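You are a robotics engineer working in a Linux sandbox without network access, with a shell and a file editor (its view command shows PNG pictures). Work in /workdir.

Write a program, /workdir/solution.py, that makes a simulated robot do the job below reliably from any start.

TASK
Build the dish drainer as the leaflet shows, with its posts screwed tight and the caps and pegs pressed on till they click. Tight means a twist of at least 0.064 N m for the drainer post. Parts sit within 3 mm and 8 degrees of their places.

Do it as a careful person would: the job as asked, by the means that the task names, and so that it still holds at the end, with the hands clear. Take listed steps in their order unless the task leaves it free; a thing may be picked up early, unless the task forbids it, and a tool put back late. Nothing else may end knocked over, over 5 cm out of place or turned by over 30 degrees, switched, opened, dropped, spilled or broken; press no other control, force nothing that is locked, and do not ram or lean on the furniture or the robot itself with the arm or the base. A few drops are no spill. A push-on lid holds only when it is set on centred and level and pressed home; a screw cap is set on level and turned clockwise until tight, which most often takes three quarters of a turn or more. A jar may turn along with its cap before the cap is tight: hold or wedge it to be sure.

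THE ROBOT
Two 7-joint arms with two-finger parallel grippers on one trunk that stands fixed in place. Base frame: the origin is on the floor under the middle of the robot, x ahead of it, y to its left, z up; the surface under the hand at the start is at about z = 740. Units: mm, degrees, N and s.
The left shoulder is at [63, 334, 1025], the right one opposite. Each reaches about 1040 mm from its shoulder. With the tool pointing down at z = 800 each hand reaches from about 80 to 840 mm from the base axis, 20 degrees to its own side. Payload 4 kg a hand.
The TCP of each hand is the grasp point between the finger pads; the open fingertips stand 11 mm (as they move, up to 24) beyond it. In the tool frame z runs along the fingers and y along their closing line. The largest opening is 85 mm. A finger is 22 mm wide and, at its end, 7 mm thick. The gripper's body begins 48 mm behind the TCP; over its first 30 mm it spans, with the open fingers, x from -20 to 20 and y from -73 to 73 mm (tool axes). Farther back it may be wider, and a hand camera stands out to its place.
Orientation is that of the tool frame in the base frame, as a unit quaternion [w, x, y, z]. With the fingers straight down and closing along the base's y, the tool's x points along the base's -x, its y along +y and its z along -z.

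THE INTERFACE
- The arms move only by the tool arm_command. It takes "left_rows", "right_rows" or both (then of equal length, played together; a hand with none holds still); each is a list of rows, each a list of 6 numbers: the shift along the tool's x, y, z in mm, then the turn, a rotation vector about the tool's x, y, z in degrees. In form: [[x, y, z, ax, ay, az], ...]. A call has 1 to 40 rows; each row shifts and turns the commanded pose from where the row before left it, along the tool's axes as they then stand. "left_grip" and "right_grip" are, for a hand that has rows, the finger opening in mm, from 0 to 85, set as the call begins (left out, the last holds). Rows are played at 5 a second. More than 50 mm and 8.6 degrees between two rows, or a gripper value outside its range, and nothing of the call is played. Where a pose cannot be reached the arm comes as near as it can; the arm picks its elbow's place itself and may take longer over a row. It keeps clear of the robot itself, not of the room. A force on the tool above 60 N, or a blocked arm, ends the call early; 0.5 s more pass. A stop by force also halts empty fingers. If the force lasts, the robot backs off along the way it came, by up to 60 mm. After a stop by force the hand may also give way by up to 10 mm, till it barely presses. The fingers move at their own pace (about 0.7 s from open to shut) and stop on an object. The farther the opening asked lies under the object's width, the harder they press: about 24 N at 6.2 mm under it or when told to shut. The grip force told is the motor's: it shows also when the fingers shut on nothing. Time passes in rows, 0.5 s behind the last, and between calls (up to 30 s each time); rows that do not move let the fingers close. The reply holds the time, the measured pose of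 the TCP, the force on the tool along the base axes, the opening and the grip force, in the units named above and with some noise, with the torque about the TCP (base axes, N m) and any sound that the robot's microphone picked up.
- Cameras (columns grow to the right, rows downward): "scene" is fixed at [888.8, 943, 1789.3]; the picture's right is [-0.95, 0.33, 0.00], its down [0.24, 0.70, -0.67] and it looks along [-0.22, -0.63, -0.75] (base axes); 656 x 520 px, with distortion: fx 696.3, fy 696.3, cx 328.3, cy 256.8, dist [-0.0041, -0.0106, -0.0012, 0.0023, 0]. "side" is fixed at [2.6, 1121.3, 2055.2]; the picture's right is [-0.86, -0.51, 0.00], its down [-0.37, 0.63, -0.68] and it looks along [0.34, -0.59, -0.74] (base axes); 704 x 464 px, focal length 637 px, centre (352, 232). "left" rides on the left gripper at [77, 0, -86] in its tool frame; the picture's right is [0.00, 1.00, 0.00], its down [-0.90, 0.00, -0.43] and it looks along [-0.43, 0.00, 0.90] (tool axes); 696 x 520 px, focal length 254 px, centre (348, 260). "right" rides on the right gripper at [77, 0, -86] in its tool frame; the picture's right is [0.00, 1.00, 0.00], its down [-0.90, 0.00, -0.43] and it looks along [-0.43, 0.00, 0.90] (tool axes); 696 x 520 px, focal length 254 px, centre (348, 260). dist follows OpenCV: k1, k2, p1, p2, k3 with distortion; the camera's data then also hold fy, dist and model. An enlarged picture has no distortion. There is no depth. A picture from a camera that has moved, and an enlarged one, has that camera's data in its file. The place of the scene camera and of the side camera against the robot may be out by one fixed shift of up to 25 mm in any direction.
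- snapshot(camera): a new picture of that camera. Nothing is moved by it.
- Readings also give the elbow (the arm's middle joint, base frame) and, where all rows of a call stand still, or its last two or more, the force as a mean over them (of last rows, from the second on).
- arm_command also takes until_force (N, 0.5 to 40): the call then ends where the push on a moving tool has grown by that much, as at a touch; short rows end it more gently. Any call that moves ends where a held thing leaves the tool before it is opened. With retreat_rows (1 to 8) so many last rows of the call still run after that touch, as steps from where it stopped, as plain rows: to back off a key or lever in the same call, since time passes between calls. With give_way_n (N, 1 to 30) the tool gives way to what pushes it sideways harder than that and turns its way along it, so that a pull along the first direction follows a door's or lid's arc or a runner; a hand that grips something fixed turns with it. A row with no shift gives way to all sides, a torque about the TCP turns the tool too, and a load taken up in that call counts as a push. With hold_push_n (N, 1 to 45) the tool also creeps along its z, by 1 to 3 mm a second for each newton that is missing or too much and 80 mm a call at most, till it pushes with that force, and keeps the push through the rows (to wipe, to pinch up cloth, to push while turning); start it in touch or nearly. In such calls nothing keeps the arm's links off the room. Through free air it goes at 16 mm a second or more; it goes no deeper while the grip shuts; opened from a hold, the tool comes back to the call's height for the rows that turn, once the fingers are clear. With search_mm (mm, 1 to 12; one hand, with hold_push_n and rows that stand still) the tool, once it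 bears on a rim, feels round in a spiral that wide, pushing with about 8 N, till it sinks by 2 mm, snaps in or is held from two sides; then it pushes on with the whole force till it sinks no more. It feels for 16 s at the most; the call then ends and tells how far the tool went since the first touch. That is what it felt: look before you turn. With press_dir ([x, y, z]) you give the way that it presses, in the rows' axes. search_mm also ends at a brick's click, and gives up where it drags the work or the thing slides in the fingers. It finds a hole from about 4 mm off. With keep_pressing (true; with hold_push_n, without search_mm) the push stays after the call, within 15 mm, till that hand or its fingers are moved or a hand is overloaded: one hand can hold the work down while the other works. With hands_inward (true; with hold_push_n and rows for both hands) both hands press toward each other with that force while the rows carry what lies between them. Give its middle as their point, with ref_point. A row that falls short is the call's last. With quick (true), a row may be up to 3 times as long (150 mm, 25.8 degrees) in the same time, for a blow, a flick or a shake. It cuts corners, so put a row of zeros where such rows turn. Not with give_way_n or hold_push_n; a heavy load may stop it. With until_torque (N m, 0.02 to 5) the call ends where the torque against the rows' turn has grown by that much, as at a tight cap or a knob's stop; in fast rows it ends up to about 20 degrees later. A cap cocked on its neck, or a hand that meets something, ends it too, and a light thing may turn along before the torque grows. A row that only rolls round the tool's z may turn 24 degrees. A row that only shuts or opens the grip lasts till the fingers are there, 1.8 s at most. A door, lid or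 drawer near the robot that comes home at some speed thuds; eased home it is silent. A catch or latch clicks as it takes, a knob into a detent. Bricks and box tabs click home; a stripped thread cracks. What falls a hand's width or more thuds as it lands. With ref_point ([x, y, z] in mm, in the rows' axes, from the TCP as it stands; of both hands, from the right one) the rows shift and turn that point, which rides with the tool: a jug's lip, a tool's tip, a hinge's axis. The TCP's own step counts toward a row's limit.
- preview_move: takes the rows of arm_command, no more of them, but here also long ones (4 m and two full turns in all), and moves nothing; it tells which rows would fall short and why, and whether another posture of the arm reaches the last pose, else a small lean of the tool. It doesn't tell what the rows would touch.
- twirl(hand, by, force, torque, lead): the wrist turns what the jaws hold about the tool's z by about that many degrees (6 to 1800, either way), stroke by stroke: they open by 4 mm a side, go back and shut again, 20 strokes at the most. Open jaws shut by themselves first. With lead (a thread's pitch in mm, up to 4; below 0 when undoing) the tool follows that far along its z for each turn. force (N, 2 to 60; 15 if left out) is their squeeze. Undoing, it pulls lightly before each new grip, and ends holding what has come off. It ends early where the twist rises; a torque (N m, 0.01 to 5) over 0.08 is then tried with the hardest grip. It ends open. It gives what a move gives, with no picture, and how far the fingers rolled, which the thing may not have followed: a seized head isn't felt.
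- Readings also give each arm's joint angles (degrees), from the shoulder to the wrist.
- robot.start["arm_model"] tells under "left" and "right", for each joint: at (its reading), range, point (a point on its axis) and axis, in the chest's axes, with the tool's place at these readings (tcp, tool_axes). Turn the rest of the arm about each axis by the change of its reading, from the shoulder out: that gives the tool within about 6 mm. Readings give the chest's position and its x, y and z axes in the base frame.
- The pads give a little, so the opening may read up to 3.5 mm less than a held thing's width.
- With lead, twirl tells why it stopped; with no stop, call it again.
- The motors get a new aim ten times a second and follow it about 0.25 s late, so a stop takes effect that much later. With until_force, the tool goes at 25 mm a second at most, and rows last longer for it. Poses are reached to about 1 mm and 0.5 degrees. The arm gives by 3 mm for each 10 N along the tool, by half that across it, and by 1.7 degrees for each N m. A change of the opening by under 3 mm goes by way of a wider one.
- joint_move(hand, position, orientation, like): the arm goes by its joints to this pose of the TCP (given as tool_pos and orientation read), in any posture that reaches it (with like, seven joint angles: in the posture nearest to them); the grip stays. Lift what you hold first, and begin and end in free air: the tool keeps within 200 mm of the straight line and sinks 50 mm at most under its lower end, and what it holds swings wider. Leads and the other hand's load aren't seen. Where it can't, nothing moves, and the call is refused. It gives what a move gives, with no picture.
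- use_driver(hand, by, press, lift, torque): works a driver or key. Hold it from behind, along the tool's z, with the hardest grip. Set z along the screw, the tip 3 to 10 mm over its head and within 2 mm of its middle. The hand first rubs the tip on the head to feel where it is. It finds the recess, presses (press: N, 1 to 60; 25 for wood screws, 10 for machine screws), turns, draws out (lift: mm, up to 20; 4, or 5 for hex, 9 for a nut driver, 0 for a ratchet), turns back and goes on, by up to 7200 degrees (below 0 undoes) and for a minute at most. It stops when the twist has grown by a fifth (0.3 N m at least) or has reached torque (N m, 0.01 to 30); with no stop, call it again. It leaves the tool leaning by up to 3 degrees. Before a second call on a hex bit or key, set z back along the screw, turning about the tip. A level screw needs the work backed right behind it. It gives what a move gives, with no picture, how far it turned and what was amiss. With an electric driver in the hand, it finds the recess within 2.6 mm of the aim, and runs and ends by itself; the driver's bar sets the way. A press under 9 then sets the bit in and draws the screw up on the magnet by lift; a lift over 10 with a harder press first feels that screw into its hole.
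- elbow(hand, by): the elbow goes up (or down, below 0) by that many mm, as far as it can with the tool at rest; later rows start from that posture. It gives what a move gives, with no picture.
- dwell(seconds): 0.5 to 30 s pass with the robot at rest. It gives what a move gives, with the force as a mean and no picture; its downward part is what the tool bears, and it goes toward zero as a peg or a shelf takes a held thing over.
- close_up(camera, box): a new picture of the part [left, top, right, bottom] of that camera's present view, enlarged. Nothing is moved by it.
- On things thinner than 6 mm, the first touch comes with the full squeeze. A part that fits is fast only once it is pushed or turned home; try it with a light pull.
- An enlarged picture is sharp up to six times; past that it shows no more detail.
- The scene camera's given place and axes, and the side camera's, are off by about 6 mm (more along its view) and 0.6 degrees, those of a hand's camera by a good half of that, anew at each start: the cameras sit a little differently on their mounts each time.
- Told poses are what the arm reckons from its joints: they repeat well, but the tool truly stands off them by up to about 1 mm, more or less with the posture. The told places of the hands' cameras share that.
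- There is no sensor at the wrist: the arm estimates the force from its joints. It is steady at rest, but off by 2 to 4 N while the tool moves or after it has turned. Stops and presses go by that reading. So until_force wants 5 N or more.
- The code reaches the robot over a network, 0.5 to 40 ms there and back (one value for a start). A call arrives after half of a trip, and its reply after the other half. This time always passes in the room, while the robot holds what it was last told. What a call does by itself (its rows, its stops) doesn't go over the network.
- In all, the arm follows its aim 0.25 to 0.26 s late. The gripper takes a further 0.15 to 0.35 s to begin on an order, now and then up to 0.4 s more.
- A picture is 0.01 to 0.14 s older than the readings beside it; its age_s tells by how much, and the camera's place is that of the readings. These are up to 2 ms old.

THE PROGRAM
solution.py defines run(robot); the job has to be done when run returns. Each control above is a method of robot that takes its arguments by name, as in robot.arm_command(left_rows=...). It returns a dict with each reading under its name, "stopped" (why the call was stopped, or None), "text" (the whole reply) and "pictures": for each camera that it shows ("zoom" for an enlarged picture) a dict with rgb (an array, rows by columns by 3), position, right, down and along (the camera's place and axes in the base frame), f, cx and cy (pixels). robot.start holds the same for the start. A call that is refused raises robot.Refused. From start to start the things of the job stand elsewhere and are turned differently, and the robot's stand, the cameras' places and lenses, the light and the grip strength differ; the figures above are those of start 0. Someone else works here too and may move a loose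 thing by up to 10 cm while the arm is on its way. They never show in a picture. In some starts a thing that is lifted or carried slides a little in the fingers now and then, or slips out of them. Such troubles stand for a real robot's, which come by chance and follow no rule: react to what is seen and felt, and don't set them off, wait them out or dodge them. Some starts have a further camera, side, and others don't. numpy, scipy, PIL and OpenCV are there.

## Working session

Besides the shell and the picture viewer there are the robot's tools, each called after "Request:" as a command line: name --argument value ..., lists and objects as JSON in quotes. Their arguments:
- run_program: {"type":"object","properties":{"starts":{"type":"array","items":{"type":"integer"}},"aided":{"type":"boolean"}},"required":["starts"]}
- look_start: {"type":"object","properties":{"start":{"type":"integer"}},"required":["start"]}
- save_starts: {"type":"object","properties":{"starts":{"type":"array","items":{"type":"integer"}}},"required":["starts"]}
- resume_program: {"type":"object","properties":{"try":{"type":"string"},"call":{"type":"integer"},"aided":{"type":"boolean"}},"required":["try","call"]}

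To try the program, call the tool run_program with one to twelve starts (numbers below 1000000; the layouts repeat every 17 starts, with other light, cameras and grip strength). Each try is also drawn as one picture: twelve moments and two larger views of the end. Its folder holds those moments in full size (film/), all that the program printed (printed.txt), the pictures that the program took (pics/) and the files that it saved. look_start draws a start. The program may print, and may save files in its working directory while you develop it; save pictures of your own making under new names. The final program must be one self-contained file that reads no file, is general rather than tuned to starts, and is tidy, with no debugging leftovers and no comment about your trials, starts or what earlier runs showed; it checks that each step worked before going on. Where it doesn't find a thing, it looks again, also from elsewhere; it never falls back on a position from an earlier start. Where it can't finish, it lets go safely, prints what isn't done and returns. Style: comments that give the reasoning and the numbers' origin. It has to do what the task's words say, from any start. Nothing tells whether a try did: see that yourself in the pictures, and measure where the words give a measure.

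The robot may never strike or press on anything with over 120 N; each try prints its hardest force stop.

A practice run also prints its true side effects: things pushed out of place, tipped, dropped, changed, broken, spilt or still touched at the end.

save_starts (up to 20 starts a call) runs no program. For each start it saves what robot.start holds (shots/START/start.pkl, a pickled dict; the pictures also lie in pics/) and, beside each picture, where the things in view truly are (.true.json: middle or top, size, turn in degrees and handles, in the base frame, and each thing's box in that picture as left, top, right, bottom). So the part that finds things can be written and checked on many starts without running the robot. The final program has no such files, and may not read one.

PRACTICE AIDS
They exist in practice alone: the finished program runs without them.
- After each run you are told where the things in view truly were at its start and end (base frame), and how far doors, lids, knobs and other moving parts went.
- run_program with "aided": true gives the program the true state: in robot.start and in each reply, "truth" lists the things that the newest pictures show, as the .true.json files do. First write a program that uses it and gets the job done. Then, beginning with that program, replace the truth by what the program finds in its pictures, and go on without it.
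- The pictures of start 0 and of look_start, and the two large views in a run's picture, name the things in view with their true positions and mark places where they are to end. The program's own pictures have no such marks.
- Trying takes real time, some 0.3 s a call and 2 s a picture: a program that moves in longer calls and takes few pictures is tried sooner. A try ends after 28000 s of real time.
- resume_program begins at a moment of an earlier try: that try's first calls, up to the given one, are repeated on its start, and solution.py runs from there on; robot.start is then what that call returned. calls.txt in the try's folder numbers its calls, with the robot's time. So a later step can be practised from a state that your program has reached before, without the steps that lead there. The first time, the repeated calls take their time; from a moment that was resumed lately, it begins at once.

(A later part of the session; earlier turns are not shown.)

View /workdir/tmp/a.png

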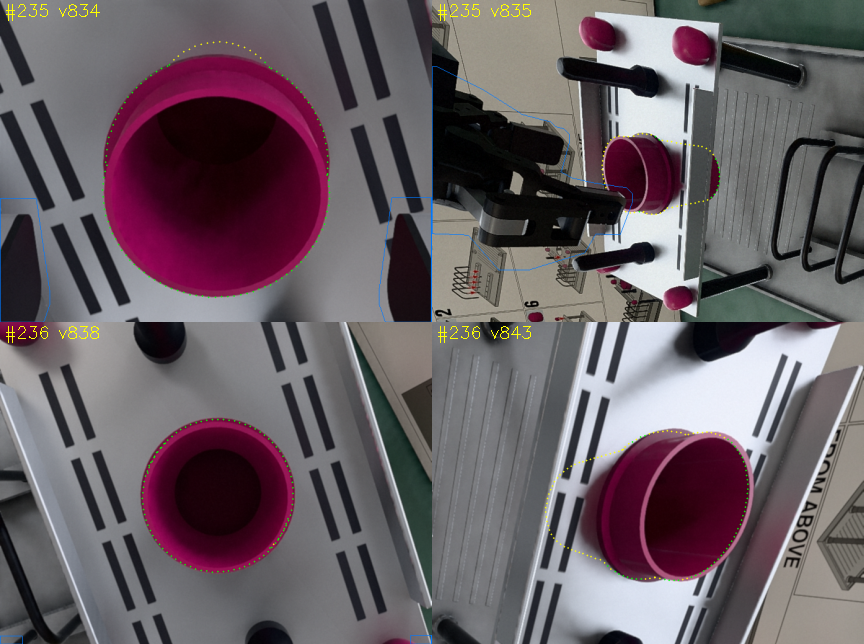

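```bash
cd /workdir && for a in "69 861" "77 906" "78 975" "78 1120" "84 1117" "83 1536"; do set -- $a; echo "== $1"; sed -n "$(($2-3)),$(($2+5))p" runs/026_start$1/log.txt | cut -c1-260; done; grep -n -B12 -A8 "joint_move was refused" runs/026_start71/log.txt | cut -c1-220
```

```text
== 69
 580  896.7   fit#187 look_at_held cap [579, 580] a0.78 n42 c [ 427.7 -270.8  921.3] lean 0.2 d [-0.9  0.1  1. ] [-0.1  0.   0. ]
 581  898.1 r settle/carry 3  [ 425.  -263.4  922.6] y-71 t[-19.  -7.] F [-1.9, 0.6, 0.0] w 19.2 41.1 j7 58 ey -311 j1 10 
 582  900.0 r lower/insert 9  [ 424.9 -263.5  912.2] y-71 t[-19.  -7.] F [-0.7, 0.3, -0.4] w 19.2 41.0 j7 57 ey -309 j1 10 !! stopped in row 7 (right hand): the force on the tool changed by as much as was asked; the commanded pose now lies on the row's line, a
 583  907.8 r press/insert 10 {'hold_push_n': 8, 'search_mm': 4} [ 420.1 -262.9  902.7] y-72 t[-20.  -7.] F [0.8, -1.4, 1.4] w 19.2 40.7 j7 53 ey -303 j1 12 !! the right tool went since the first touch: [-4.9, 0.6, 0.2] | stopped in row 10 (right hand): it san
 584  910.3 r press/insert 10 {'hold_push_n': 20} [ 420.1 -262.9  901.3] y-72 t[-20.  -7.] F [-1.5, -3.6, 18.2] w 19.2 40.7 j7 53 ey -302 j1 12 !! heard: snap
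 585  911.9 r set_fingers/let_go 1 {'right_grip': 33.0} [ 420.  -262.9  901.3] y-72 t[-20.  -7.] F [-0.3, -0.4, 0.1] w 33.3 0.1 j7 53 ey -302 j1 12 
 586  913.4 r settle/rise 5  [ 419.3 -262.6  937.9] y-72 t[-20.  -6.] F [-0.9, -0.4, -0.6] w 33.3 0.1 j7 58 ey -312 j1 10 
 587  914.4 r settle/rise 2  [ 420.4 -263.4  946.7] y-72 t[-20.  -7.] F [-0.2, 0.3, -0.1] w 33.3 0.1 j7 59 ey -313 j1 10 
 587  914.4 ==== install cap 11 real 1693
== 77
 620  900.3 l settle/carry 3  [ 514.4 -174.7  919.1] y-175 t[  1. -10.] F [-3.4, 2.0, -1.0] w 19.1 37.6 j7 -46 ey 25 j1 62 
 621  901.2 l settle/carry 2  [ 514.8 -175.1  919.8] y-174 t[  1. -10.] F [-2.2, -0.2, -1.2] w 19.1 37.7 j7 -47 ey 23 j1 62 
 622  903.3 l lower/insert 9  [ 515.4 -175.   911.1] y-174 t[  1. -10.] F [0.3, 0.7, 0.9] w 19.1 38.2 j7 -46 ey 20 j1 63 !! stopped in row 8 (left hand): the force on the tool changed by as much as was asked; the commanded pose now lies on the row's line, as f
 623  911.6 l press/insert 10 {'hold_push_n': 8, 'search_mm': 4} [ 514.2 -173.7  900.7] y-174 t[  1. -11.] F [1.5, 1.1, -0.4] w 18.7 37.8 j7 -46 ey 21 j1 64 !! the left tool went since the first touch: [-1.4, 0.7, 0.2] | stopped in row 10 (left hand): it sank 
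 624  914.2 l press/insert 10 {'hold_push_n': 20} [ 514.1 -173.5  899.3] y-174 t[  0. -11.] F [-3.1, 4.9, 19.5] w 18.7 37.9 j7 -46 ey 21 j1 64 !! heard: snap
 625  915.7 l set_fingers/let_go 1 {'left_grip': 33.0} [ 514.1 -173.4  899.3] y-174 t[  0. -11.] F [1.5, 0.6, -1.6] w 32.8 0.1 j7 -46 ey 22 j1 64 
 626  917.2 l settle/rise 5  [ 514.8 -172.9  928.3] y-174 t[  1. -11.] F [1.1, 1.7, 0.3] w 32.8 0.0 j7 -47 ey 27 j1 63 
 627  918.3 l settle/rise 3  [ 514.  -173.6  944.4] y-174 t[  0. -11.] F [0.5, 1.2, -1.2] w 32.8 0.1 j7 -47 ey 31 j1 63 
 627  918.3 ==== install cap 12 real 1807
== 78
 679 1018.5   fit#187 look_at_held cap [678, 679] a0.85 n42 c [ 530.8 -169.8  921.9] lean 0.2 d [-0.5 -0.2 -0.2] [ 0.   0.1 -0. ]
 680 1019.8 l settle/carry 3  [ 528.5 -169.3  921.1] y170 t[ -1. -10.] F [0.0, -0.3, 0.3] w 18.5 19.3 j7 -29 ey 35 j1 61 
 681 1022.0 l lower/insert 9  [ 527.7 -169.6  912.2] y170 t[ -1. -10.] F [0.3, -1.0, 0.8] w 18.5 19.9 j7 -30 ey 32 j1 61 !! stopped in row 8 (left hand): the force on the tool changed by as much as was asked; the commanded pose now lies on the row's line, as f
 682 1029.3 l press/insert 10 {'hold_push_n': 8, 'search_mm': 4} [ 524.7 -168.2  901.8] y171 t[ -2. -11.] F [-0.9, -0.3, 1.2] w 18.5 19.8 j7 -30 ey 33 j1 62 !! the left tool went since the first touch: [-3.4, 0.9, 0.0] | stopped in row 10 (left hand): it sank 
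 683 1031.8 l press/insert 10 {'hold_push_n': 20} [ 524.3 -168.2  900.4] y170 t[ -2. -11.] F [-6.9, 5.3, 19.6] w 18.5 19.2 j7 -29 ey 34 j1 62 !! heard: snap
 684 1033.3 l set_fingers/let_go 1 {'left_grip': 33.0} [ 524.8 -168.4  900.2] y170 t[ -2. -11.] F [1.0, -0.7, -0.6] w 32.3 0.1 j7 -29 ey 34 j1 62 
 685 1034.8 l settle/rise 5  [ 525.8 -168.1  930. ] y170 t[ -2. -11.] F [-1.4, -0.6, -0.9] w 32.3 0.2 j7 -30 ey 40 j1 61 
 686 1035.9 l settle/rise 3  [ 524.9 -169.1  945.1] y170 t[ -2. -11.] F [-0.5, -0.7, -1.5] w 32.3 0.2 j7 -30 ey 43 j1 61 
 686 1035.9 ==== install cap 13 real 1909
== 78
 785 1182.3   fit#207 look_at_held cap [784, 785] a0.80 n43 c [ 706.7 -156.3  922. ] lean 0.3 d [-0.7 -0.1  0.3] [-0.  -0.1  0. ]
 786 1183.6 r settle/carry 3  [ 704.8 -173.4  919.5] y94 t[40.  3.] F [-0.4, -1.0, 1.4] w 18.5 19.7 j7 -64 ey -268 j1 -173 
 787 1185.8 r lower/insert 9  [ 704.6 -173.6  910.3] y94 t[40.  3.] F [0.0, -1.6, -3.7] w 18.5 19.6 j7 -63 ey -270 j1 -173 !! stopped in row 8 (right hand): the force on the tool changed by as much as was asked; the commanded pose now lies on the row's line, a
 788 1201.7 r press/insert 10 {'hold_push_n': 8, 'search_mm': 4} [ 702.7 -176.   899.5] y92 t[40.  1.] F [-1.9, -2.6, -0.8] w 18.5 19.9 j7 -62 ey -261 j1 -172 !! the right tool went since the first touch: [-1.8, -2.1, -1.2] | heard: snap | stopped in row 10 (r
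 789 1202.8 r set_fingers/let_go 1 {'right_grip': 33.0} [ 703.4 -174.9  900.4] y92 t[40.  1.] F [-0.1, -1.1, -3.0] w 32.3 0.1 j7 -62 ey -261 j1 -172 
 790 1204.3 r settle/rise 5  [ 703.  -175.5  945.5] y92 t[40.  1.] F [-0.2, 1.6, -2.6] w 32.7 0.1 j7 -66 ey -264 j1 -172 
 790 1204.3 ==== install peg 14 real 2180
 791 1206.8 r travel/travel 3  [ 530.9 -303.5  964. ] y135 t[20.  1.] F [0.3, 0.5, -1.5] w 32.7 0.1 j7 -5 ey -244 j1 -163 
 792 1208.1 r travel/travel 4  [ 350.5 -451.5 1019.8] y-180 t[ 0. -0.] F [0.4, 1.0, -1.7] w 32.7 0.1 j7 36 ey -286 j1 -150 
== 84
 789 1214.0   fit#209 slid cap [788, 789] a0.17 n12 c [ 444.3 -160.4  911.3] lean 0.4 d [-3.4 -0.  -3.5] [ 0.  -0.1 -0. ]
 790 1215.4 l settle/carry 3  [ 428.  -159.9  917.6] y0 t[  0. -55.] F [7.5, 0.2, 1.3] w 18.4 29.0 j7 60 ey 28 j1 92 
 791 1217.5 l lower/insert 9  [ 427.6 -160.1  908.4] y0 t[  0. -55.] F [0.5, 0.4, 0.0] w 18.4 28.6 j7 59 ey 23 j1 92 !! stopped in row 7 (left hand): the force on the tool changed by as much as was asked; the commanded pose now lies on the row's line, as far a
 792 1231.0 l press/insert 10 {'hold_push_n': 8, 'search_mm': 4} [ 416.7 -160.7  897.9] y2 t[  1. -56.] F [6.9, -6.6, 5.0] w 18.4 28.9 j7 54 ey 16 j1 93 !! the left tool went since the first touch: [-10.9, -0.9, -0.4]
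 793 1233.5 l press/insert 10 {'hold_push_n': 20} [ 416.9 -160.9  896.6] y2 t[  1. -56.] F [3.4, -4.3, 19.7] w 18.4 28.6 j7 53 ey 13 j1 94 !! heard: snap
 794 1235.0 l set_fingers/let_go 1 {'left_grip': 33.0} [ 417.  -160.9  896.5] y2 t[  1. -56.] F [-0.9, -1.9, -2.7] w 33.2 0.1 j7 53 ey 14 j1 93 
 795 1236.6 l settle/rise 5  [ 414.3 -158.2  926.1] y1 t[  1. -55.] F [0.0, -1.4, -3.2] w 33.2 0.1 j7 59 ey 34 j1 92 
 796 1237.7 l settle/rise 3  [ 416.8 -161.1  941.5] y2 t[  1. -56.] F [-1.5, 1.3, -3.1] w 33.2 0.0 j7 59 ey 39 j1 92 
 796 1237.7 ==== install peg 14 real 2124
== 83
1061 1575.5   fit#277 slid cup [1060, 1061] a0.48 n87 c [531.4 -30.8 943. ] lean 31.7 d [  3.4  -1.  -14.1] [ 2.4 -1.7  1.1]
1062 1577.5 r settle/carry 3  [543.  -37.6 965.4] y152 t[ 0. -0.] F [-0.1, 0.5, 0.2] w 54.1 38.3 j7 -51 ey -165 j1 40 
1063 1583.4 r lower/insert 28  [542.9 -37.  908.7] y152 t[0. 0.] F [0.2, -0.7, -0.6] w 54.1 38.6 j7 -50 ey -155 j1 40 !! stopped in row 27 (right hand): the force on the tool changed by as much as was asked; the commanded pose now lies on the row's line, as fa
1064 1601.2 r press/insert 10 {'hold_push_n': 8, 'search_mm': 4} [542.7 -41.3 897.8] y153 t[ 1. -0.] F [-6.4, 9.6, 7.7] w 54.1 38.3 j7 -49 ey -159 j1 39 !! the right tool went since the first touch: [-1.1, -4.0, 0.2]
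1065 1603.7 r press/insert 10 {'hold_push_n': 5} [542.8 -41.5 898. ] y153 t[1. 0.] F [-5.7, 10.5, 3.8] w 54.1 38.3 j7 -49 ey -160 j1 39 
1065 1603.7   > sits insert True [3.  0.2 0.4] 
1066 1605.3 r set_fingers/let_go 1 {'right_grip': 68.0} [542.5 -41.9 897.8] y153 t[1. 0.] F [-0.1, -0.3, -1.8] w 68.8 0.1 j7 -49 ey -160 j1 39 
1067 1606.8 r settle/rise 5  [547.  -49.9 939.4] y152 t[ 0. -0.] F [-0.3, 0.0, -1.5] w 68.8 0.1 j7 -50 ey -169 j1 38 
1068 1607.7 r settle/rise 2  [542.4 -42.2 943. ] y153 t[1. 0.] F [0.4, -1.4, -0.5] w 68.8 0.1 j7 -50 ey -168 j1 39 
1085- 744 1103.7   fit#220 take peg [744] a0.96 n87 c [ 227.  -370.7  775.2] lean 0.0 d [ 0.1 -0.  -0.1] [-0.1 -0.   0. ]
1086- 745 1106.7 r lower/take 12  [ 229.7 -367.1  795.5] y-142 t[-18.  24.] F [2.3, -1.6, -0.7] w 32.3 0.0 j7 -21 ey -420 j1 158 
1087- 746 1108.0 r set_fingers/take 1 {'right_grip': 0.0} [ 229.8 -367.2  795.7] y-142 t[-18.  24.] F [2.0, -1.6, -0.6] w 12.2 32.9 j7 -21 ey -421 j1 158 
1088- 747 1109.5 r take/take 5  [ 230.  -366.9  820.3] y-142 t[-18.  24.] F [2.3, -2.3, 0.5] w 12.2 33.3 j7 -16 ey -421 j1 155 
1089- 748 1112.7 l travel/travel 8  [ 348.1  448.5 1019.7] y-180 t[0. 0.] F [-1.7, 0.0, -0.1] w 33.7 0.1 j7 24 ey 335 j1 4 
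1090- 749 1114.5 l travel/travel 3  [ 348.9  450.9 1019.6] y-180 t[0. 0.] F [-0.3, -0.9, -0.2] w 33.7 0.1 j7 24 ey 335 j1 4 
1091- 750 1115.3 r travel/travel 1  [ 229.8 -367.1  843.6] y-142 t[-18.  24.] F [3.4, -3.2, -0.6] w 12.2 32.7 j7 -13 ey -423 j1 152 
1092- 751 1119.4 r travel/travel 20  [ 498.1 -197.7  989.6] y-148 t[-15.  25.] F [3.9, -2.9, 1.7] w 12.2 32.6 j7 -14 ey -344 j1 175 !! right hand out of reach, approached as far as the arm can: row 18 (row 18: joint 1, 6
1093- 752 1120.2 r travel/travel elbow  [ 498.2 -197.7  989.5] y-148 t[-15.  25.] F [3.3, -3.0, 1.4] w 12.2 32.6 j7 -14 ey -344 j1 175 !! right hand out of reach, approached as far as the arm can: row 1
1094- 753 1125.9 r travel/travel 25  [ 349.4 -449.5 1019.7] y-180 t[ 0. -0.] F [1.5, -3.1, 0.7] w 12.2 32.6 j7 -18 ey -549 j1 86 
1095- 754 1127.7 r mind_elbow/travel elbow  [ 349.8 -449.5 1019.6] y-180 t[-0. -0.] F [2.0, -3.4, -0.5] w 12.2 32.6 j7 10 ey -404 j1 80 !! right hand out of reach, approached as far as the arm can: row 1
1096- 755 1128.8 r travel/travel 3  [ 350.3 -450.6 1019.4] y-180 t[-0. -0.] F [1.7, -4.2, -0.3] w 12.2 32.9 j7 10 ey -406 j1 80 
1097: 755 1128.8 PRINT Setback: joint_move was refused: it found no way there; nothing moved.
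1098- 755 1128.8 ==== install peg 14 real 2033
1099- 756 1133.0 r travel/travel 16  [ 432.5 -640.   837.5] y-178 t[-1. 30.] F [0.5, -2.5, -0.8] w 12.2 32.6 j7 9 ey -602 j1 129 
1100- 757 1134.5 r mind_elbow/travel elbow  [ 432.4 -640.   838. ] y-178 t[-1. 30.] F [1.5, -3.1, 0.5] w 12.2 32.9 j7 19 ey -549 j1 138 !! right hand out of reach, approached as far as the arm can: row 1
1101- 758 1135.8 r travel/travel 4  [ 432.5 -639.4  815.8] y-178 t[-0. 30.] F [1.3, -2.8, 0.1] w 12.2 32.9 j7 17 ey -561 j1 137 
1102- 759 1138.2 r lower/put_down 9  [ 432.8 -639.8  795.5] y-178 t[-0. 30.] F [0.7, 1.0, 3.6] w 12.2 32.3 j7 12 ey -586 j1 133 
1103- 760 1139.5 r set_fingers/let_go 1 {'right_grip': 26.0} [ 432.8 -639.6  794.6] y-178 t[-0. 30.] F [0.5, 0.3, 1.2] w 25.8 0.1 j7 12 ey -586 j1 133 
1104- 761 1141.0 r settle/rise 5  [ 432.8 -639.5  839.7] y-178 t[-0. 30.] F [0.7, -0.3, 0.4] w 25.8 0.0 j7 13 ey -580 j1 132 
1105- 762 1141.8 r travel/travel 1  [ 432.3 -640.1  879.1] y-178 t[-0. 30.] F [1.9, 1.2, 0.2] w 25.8 0.0 j7 15 ey -570 j1 133 
```

```bash
cd /workdir && sed -n 1055,1085p runs/026_start71/log.txt | cut -c1-250 | grep -v " look "; echo ...; sed -n 1105,1150p runs/026_start71/log.txt | cut -c1-250| grep -v " look "; grep -n "fit#27[0-7]" runs/026_start83/log.txt | cut -c1-150; grep -c "unwind" runs/026_*/log.txt; grep -h "unwind" runs/02[56]_*/log.txt | cut -c1-200
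```

```text
 727 1080.4   fit#212 base_in shelf [725] a0.97 n399 c [ 424.7 -146.   879.5] lean 0.0 d [-0.1 -0.2  0.5] [ 0. -0.  0.]
 727 1080.4   fit#213 base_in shelf [727] a0.99 n258 c [ 425.2 -145.4  879.3] lean 0.0 d [0.3 0.4 0.3] [ 0. -0.  0.]
 727 1080.4   fit#214 look_at_held cap [726, 727] a0.66 n38 c [512.6 -97.1 923.5] lean 0.1 d [ 0.6  0.2 -1.2] [ 0.  -0.4  0. ]
 727 1080.4   fit#215 slid cap [726, 727] a0.65 n37 c [512.6 -97.2 923.5] lean 0.9 d [ 0.7  0.2 -1.1] [ 0.2 -1.1  0. ]
 727 1080.4   fit#216 slid cap [726, 727] a0.67 n38 c [512.6 -97.1 923.5] lean 0.9 d [ 0.7  0.2 -9.1] [ 0.1 -1.1  0. ]
 727 1080.4   fit#217 slid cap [726, 727] a0.39 n23 c [511.5 -92.1 916.4] lean 0.9 d [ -4.5   0.1 -10. ] [-0.3  0.6  0. ]
 728 1082.2 l settle/carry 5  [512.3 -96.5 918.9] y118 t[-0.  0.] F [-0.8, 0.7, -0.2] w 19.7 32.4 j7 20 ey 114 j1 44 
 729 1084.6 l lower/insert 9  [512.7 -97.3 900.3] y118 t[-0.  0.] F [-1.2, 0.0, 4.4] w 19.7 32.4 j7 20 ey 111 j1 44 
 730 1087.1 l press/insert 10 {'hold_push_n': 20} [512.5 -96.8 898.9] y118 t[-0. -0.] F [-4.6, 4.2, 20.9] w 19.7 32.5 j7 20 ey 112 j1 44 !! heard: snap
 731 1088.6 l set_fingers/let_go 1 {'left_grip': 33.0} [512.4 -96.8 898.9] y118 t[-0. -0.] F [-0.6, -0.9, 0.6] w 33.7 0.1 j7 20 ey 112 j1 44 
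 732 1090.1 l settle/rise 5  [512.4 -96.9 928.8] y118 t[-0.  0.] F [1.4, -0.7, -1.7] w 33.7 0.0 j7 20 ey 115 j1 44 
 733 1091.3 l settle/rise 3  [513.1 -96.8 945. ] y118 t[-0. -0.] F [1.0, -1.7, -0.8] w 33.7 0.0 j7 20 ey 119 j1 44 
 733 1091.3 ==== install peg 14 real 1984
 734 1092.7 r travel/travel 3 {'right_grip': 85.0} [ 244.3 -343.6  966.7] y-167 t[21. -2.] F [1.0, -0.5, -0.2] w 85.3 0.2 j7 46 ey -367 j1 24 
 735 1094.3 r travel/travel 4 {'right_grip': 85.0} [ 161.5 -422.   928.2] y-120 t[ 9. 16.] F [1.4, 2.0, 0.7] w 85.3 0.1 j7 79 ey -409 j1 57 
 736 1095.4 r travel/travel 3  [ 161.6 -421.8  928.2] y-120 t[ 9. 16.] F [1.8, 1.8, 0.6] w 85.3 0.1 j7 79 ey -409 j1 57 
 738 1097.0 r travel/travel 2 {'right_grip': 85.0} [ 217.6 -509.5  880.9] y-150 t[16.  9.] F [-1.3, 1.4, 0.6] w 85.3 0.1 j7 54 ey -537 j1 82 
 739 1098.7 r mind_elbow/travel elbow  [ 217.9 -509.3  881.2] y-150 t[15.  9.] F [-1.0, 1.3, 1.3] w 85.3 0.0 j7 73 ey -475 j1 100 !! right hand out of reach, approached as far as the arm can: row 1
 740 1099.8 r travel/travel 3  [ 217.9 -509.1  880.1] y-150 t[16.  9.] F [0.0, 1.7, 0.4] w 85.3 0.1 j7 72 ey -476 j1 100 
 741 1099.8   fit#218 examine peg [737, 741] a0.99 n99 c [ 226.9 -370.8  775.1] lean 0.6 d [-0.5  0.5 -1.6] [1.  1.  0.2]
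 741 1099.8   fit#219 at_rest peg [737, 741] a0.99 n92 c [ 226.8 -370.6  775.3] lean 0.1 d [-0.1  0.2 -0.1] [ 0.1  0.  -0. ]
 741 1099.8   > examine True peg c[ 226.8 -370.6  775.3] lean 0 yaw 111 
 741 1099.8   > sits install False [ 344.4 -132.6    0.1] 
 741 1099.8   > plan ('right', np.float64(7.4), True, '[ 230.4 -367.9  795.7] y-142 t[-18.  24.]', '[ 1.3 -4.3 55.8] [-127.4   94.5   34.1]', 20) 0s
 742 1102.2 r travel/travel 3 {'right_grip': 32.0} [ 230.3 -367.8  879. ] y-142 t[-19.  23.] F [-1.8, 0.6, 2.3] w 32.3 0.1 j7 2 ey -371 j1 159 
 743 1103.7 r travel/travel 5  [ 230.  -367.6  850.7] y-142 t[-18.  24.] F [-1.6, 3.9, 1.1] w 32.3 0.1 j7 -6 ey -394 j1 157 
 744 1103.7   fit#220 take peg [744] a0.96 n87 c [ 227.  -370.7  775.2] lean 0.0 d [ 0.1 -0.  -0.1] [-0.1 -0.   0. ]
...
 762 1141.8 r travel/travel 1  [ 432.3 -640.1  879.1] y-178 t[-0. 30.] F [1.9, 1.2, 0.2] w 25.8 0.0 j7 15 ey -570 j1 133 
 763 1143.4 r travel/travel 4  [ 350.6 -450.2 1020.1] y-180 t[-0. -0.] F [0.0, -2.1, -0.9] w 25.8 0.1 j7 23 ey -340 j1 106 
 764 1144.5 r travel/travel 3  [ 350.4 -449.9 1020.2] y-180 t[0. 0.] F [-0.3, -2.1, 0.3] w 25.8 0.0 j7 24 ey -342 j1 106 
 765 1150.9 r unwind/move joint_move  [ 350.2 -449.7 1019.8] y-180 t[0. 0.] F [2.1, 1.0, 1.1] w 25.8 0.0 j7 23 ey -343 j1 102 
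 766 1157.2 r unwind/move joint_move  [ 350.7 -449.8 1020. ] y-180 t[ 0. -0.] F [0.6, -1.0, 0.7] w 25.8 0.0 j7 24 ey -340 j1 -12 
 767 1159.1 r travel/travel 3 {'right_grip': 85.0} [ 354.1 -619.6  923. ] y165 t[-0.  0.] F [-0.8, 0.2, -1.5] w 84.7 0.1 j7 39 ey -415 j1 -30 
 768 1161.0 r travel/travel 3  [ 353.1 -620.6  921.9] y165 t[0. 0.] F [-0.4, -0.8, -3.2] w 84.7 0.0 j7 39 ey -416 j1 -30 
 770 1162.2 r travel/travel 3 {'right_grip': 85.0} [ 443.2 -559.5  893.7] y-165 t[-5. 18.] F [1.0, -0.3, 0.7] w 84.7 0.0 j7 40 ey -399 j1 -14 
 771 1163.4 r travel/travel 3  [ 442.6 -561.4  893.3] y-165 t[-4. 17.] F [1.4, 0.7, 0.9] w 84.7 0.0 j7 41 ey -403 j1 -15 
 772 1163.4   fit#221 examine peg [769, 772] a0.99 n88 c [ 428.3 -639.6  775.3] lean 0.1 d [-0.1  0.3  0.1] [ 0.  -0.1 -0.1]
 772 1163.4   fit#222 at_rest peg [769, 772] a1.00 n88 c [ 428.4 -639.6  775.3] lean 0.0 d [ 0.  0. -0.] [-0.  -0.  -0.2]
 772 1163.4   > examine True peg c[ 428.4 -639.6  775.3] lean 0 yaw -22 
 773 1165.6 r travel/travel 3 {'right_grip': 85.0} [ 267.5 -550.2  922.1] y165 t[-0. -0.] F [-1.6, -0.3, 0.2] w 84.7 0.1 j7 38 ey -367 j1 -28 
 774 1167.5 r travel/travel 3  [ 263.7 -548.3  922.6] y165 t[-0.  0.] F [-0.8, -1.1, -0.8] w 84.7 0.2 j7 37 ey -366 j1 -28 
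 776 1169.0 r travel/travel 4 {'right_grip': 85.0} [ 332.6 -487.   893.8] y-150 t[-9. 16.] F [0.8, 1.0, -0.9] w 84.7 0.1 j7 42 ey -362 j1 -10 
 777 1170.1 r travel/travel 3  [ 333.6 -488.2  893.8] y-150 t[-9. 16.] F [0.6, 0.8, 0.6] w 84.7 0.1 j7 42 ey -363 j1 -10 
 778 1170.1   fit#223 examine peg [775, 778] a0.98 n87 c [ 339.3 -568.4  775.3] lean 0.2 d [-0.5  0.3 -0.2] [ 0.2 -0.   0.8]
 778 1170.1   fit#224 at_rest peg [775, 778] a0.99 n86 c [ 339.3 -568.4  775.3] lean 0.1 d [ 0.  0. -0.] [ 0.   0.1 -0.3]
 778 1170.1   > examine True peg c[ 339.3 -568.4  775.3] lean 0 yaw 121 
 778 1170.1   > sits install False [ 447.9 -132.5    0.1] 
 778 1170.1   > plan ('right', np.float64(2.0), True, '[ 339.3 -568.4  797. ] y178 t[0. 0.]', '[ 0.  0. 57.] [-86.7 157.7   0. ]', 20) 0s
 779 1172.1 r travel/travel 3 {'right_grip': 32.0} [ 339.2 -568.9  876.3] y178 t[-0. -0.] F [1.0, 0.0, -1.1] w 32.3 0.0 j7 46 ey -414 j1 -31 
 780 1173.6 r travel/travel 5  [ 338.8 -568.4  848.5] y178 t[ 0. -0.] F [0.4, -0.1, 0.5] w 32.3 0.1 j7 48 ey -427 j1 -32 
 781 1173.6   fit#225 take peg [781] a0.95 n58 c [ 339.2 -568.6  775.4] lean 0.1 d [-0.1 -0.2  0. ] [-0.1 -0.1  0. ]
 782 1176.4 r lower/take 11  [ 339.6 -567.7  797.1] y178 t[-0. -0.] F [-0.5, -1.4, 0.1] w 32.3 0.0 j7 50 ey -456 j1 -33 
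 783 1177.7 r set_fingers/take 1 {'right_grip': 0.0} [ 339.6 -567.6  796.4] y178 t[ 0. -0.] F [-1.2, -1.0, 1.0] w 12.2 32.4 j7 50 ey -456 j1 -34 
 784 1179.2 r take/take 5  [ 339.  -568.3  821.1] y178 t[-0. -0.] F [-1.0, -0.6, -1.8] w 12.2 32.9 j7 50 ey -439 j1 -31 
 785 1180.1 r travel/travel 1  [ 339.3 -568.2  839. ] y178 t[ 0. -0.] F [-1.8, 0.5, -1.8] w 12.2 33.5 j7 49 ey -429 j1 -31 
 786 1185.7 r travel/travel 25  [ 488.3 -146.2  993. ] y-122 t[0. 0.] F [-0.3, -0.1, -1.5] w 12.2 32.8 j7 33 ey -279 j1 19 
 787 1187.2 r travel/travel 5  [ 488.5 -144.7  964.7] y-122 t[ 0. -0.] F [-0.3, 0.7, -0.7] w 12.2 32.8 j7 32 ey -276 j1 19 
 788 1189.1 l travel/travel 5 {'left_grip': 85.0} [ 345.9   78.7 1059.8] y-165 t[-35.  -9.] F [-1.7, 0.3, -2.1] w 85.3 0.1 j7 -10 ey 348 j1 22 
 789 1190.2 l travel/travel 3  [ 348.2   80.4 1059.1] y-165 t[-35. -10.] F [-1.9, -0.1, -1.8] w 85.3 0.0 j7 -11 ey 348 j1 22 
 792 1190.2   fit#226 base_in shelf [790] a0.97 n151 c [ 424.6 -145.9  879. ] lean 0.0 d [-0.2  0.1 -0. ] [-0.  -0.  -0.1]
 792 1190.2   fit#227 base_in shelf [792] a0.96 n190 c [ 424.9 -146.   879.2] lean 0.0 d [0.1 0.1 0.2] [-0.  0. -0.]
 792 1190.2   fit#228 look_at_held peg [791, 792] a0.99 n39 c [ 487.5 -145.2  944. ] lean 0.3 d [ 0.5 -0.3 -1.1] [0.1 0.1 0.1]
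 793 1191.6 r settle/carry 3  [ 488.3 -145.6  943.9] y-122 t[ 0. -0.] F [-0.7, -0.5, -0.2] w 12.2 32.9 j7 32 ey -273 j1 19 
 794 1192.5 r settle/carry 2  [ 487.4 -146.1  943.9] y-122 t[-0.  0.] F [-0.9, -0.6, -0.9] w 12.2 32.7 j7 31 ey -272 j1 20 
 795 1194.8 r lower/insert 7  [ 488.1 -145.8  932.9] y-122 t[-0.  0.] F [2.1, -1.1, -1.8] w 12.2 32.7 j7 32 ey -267 j1 21 !! stopped in row 7 (right hand): the force on the tool changed by as much as was asked; the commanded pose now lies on the row'
1526:1061 1575.5   fit#270 slid cup [1060, 1061] a0.76 n145 c [543.4 -38.6 939.9] lean 0.2 d [ 7.   0.4 -6.9] [-0.4 11.6  1.7]
1527:1061 1575.5   fit#271 slid cup [1060, 1061] a0.75 n144 c [543.4 -38.6 939.8] lean 0.2 d [  7.    0.3 -14.8] [-0.4 11.7  1.6]
1528:1061 1575.5   fit#272 slid cup [1060, 1061] a0.44 n86 c [545.2 -39.2 941.5] lean 3.7 d [-16.6   0.1   4.2] [  0.  -26.5  -0.4]
1529:1061 1575.5   fit#273 slid cup [1060, 1061] a0.66 n127 c [544.1 -38.8 940.4] lean 1.8 d [-17.8   0.2  -2.7] [ -0.5 -28.4  -0.8]
1530:1061 1575.5   fit#274 slid cup [1060, 1061] a0.17 n30 c [550.3 -40.9 937.4] lean 20.9 d [-11.3  -0.9  -7.7] [ 2.8 -9.4  1.2]
1531:1061 1575.5   fit#275 slid cup [1060, 1061] a0.49 n98 c [531.3 -30.9 944. ] lean 32.7 d [ 3.4 -0.7  0.8] [ 1.3 -2.9 -0.6]
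1532:1061 1575.5   fit#276 slid cup [1060, 1061] a0.46 n87 c [532.2 -32.4 945. ] lean 32.0 d [ 4.9  0.1 -8.1] [ 0.4 -2.1 -0.3]
1533:1061 1575.5   fit#277 slid cup [1060, 1061] a0.48 n87 c [531.4 -30.8 943. ] lean 31.7 d [  3.4  -1.  -14.1] [ 2.4 -1.7  1.1]
runs/026_start68/log.txt:0
runs/026_start69/log.txt:0
runs/026_start70/log.txt:0
runs/026_start71/log.txt:2
runs/026_start72/log.txt:2
runs/026_start74/log.txt:0
runs/026_start76/log.txt:0
runs/026_start77/log.txt:3
runs/026_start78/log.txt:1
runs/026_start81/log.txt:0
runs/026_start83/log.txt:1
runs/026_start84/log.txt:0
   6   13.4 l unwind/move joint_move  [ 351.   449.5 1018.5] y180 t[0. 0.] F [1.1, 1.3, 1.6] w 85.1 0.0 j7 23 ey 343 j1 107 
   7   19.8 l unwind/move joint_move  [ 351.1  449.3 1017.9] y180 t[0. 0.] F [0.5, -0.1, 0.9] w 85.1 0.0 j7 23 ey 342 j1 109 
   8   26.3 l unwind/move joint_move  [ 351.2  448.9 1017.6] y180 t[-0.  1.] F [0.9, 1.4, 1.6] w 85.1 0.0 j7 23 ey 345 j1 109 
  18   44.0 l unwind/move joint_move  [ 349.5  450.  1018.8] y180 t[0. 0.] F [0.7, 1.0, 0.8] w 85.1 0.1 j7 24 ey 339 j1 110 
  19   50.6 l unwind/move joint_move  [ 349.7  449.3 1017.7] y180 t[0. 0.] F [1.2, 1.3, 1.4] w 85.1 0.0 j7 23 ey 343 j1 104 
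  20   56.9 l unwind/move joint_move  [ 349.8  448.9 1018.1] y180 t[1. 0.] F [2.1, 1.0, 1.6] w 85.1 0.1 j7 22 ey 341 j1 -17 
 765 1150.9 r unwind/move joint_move  [ 350.2 -449.7 1019.8] y-180 t[0. 0.] F [2.1, 1.0, 1.1] w 25.8 0.0 j7 23 ey -343 j1 102 
 766 1157.2 r unwind/move joint_move  [ 350.7 -449.8 1020. ] y-180 t[ 0. -0.] F [0.6, -1.0, 0.7] w 25.8 0.0 j7 24 ey -340 j1 -12 
   6   13.3 l unwind/move joint_move  [ 349.7  450.4 1020.1] y180 t[-0. -0.] F [2.5, -0.9, -1.9] w 85.1 0.1 j7 23 ey 341 j1 100 
   7   19.4 l unwind/move joint_move  [ 349.9  450.2 1020.5] y180 t[ 0. -0.] F [3.4, -0.3, -2.2] w 85.1 0.1 j7 23 ey 343 j1 -22 
 726 1060.2 r unwind/move joint_move  [ 349.5 -449.3 1020.7] y180 t[-0. -0.] F [-0.7, 1.5, -1.8] w 85.0 0.2 j7 22 ey -342 j1 98 
 727 1066.2 r unwind/move joint_move  [ 349.7 -449.2 1020.6] y180 t[-0. -0.] F [-0.7, 0.8, -2.1] w 85.0 0.1 j7 22 ey -345 j1 94 
 728 1072.0 r unwind/move joint_move  [ 349.5 -448.7 1020.5] y-180 t[-1. -0.] F [-1.5, 1.5, -2.2] w 85.0 0.0 j7 22 ey -340 j1 -15 
 794 1216.5 r unwind/move joint_move  [ 348.1 -449.7 1019.7] y180 t[-1.  0.] F [1.2, -1.2, -2.1] w 32.3 0.1 j7 21 ey -343 j1 -25 
1035 1546.4 r unwind/move joint_move  [ 350.2 -450.  1020.7] y180 t[0. 0.] F [-0.4, -0.3, 0.0] w 84.8 0.1 j7 22 ey -346 j1 -28 
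```

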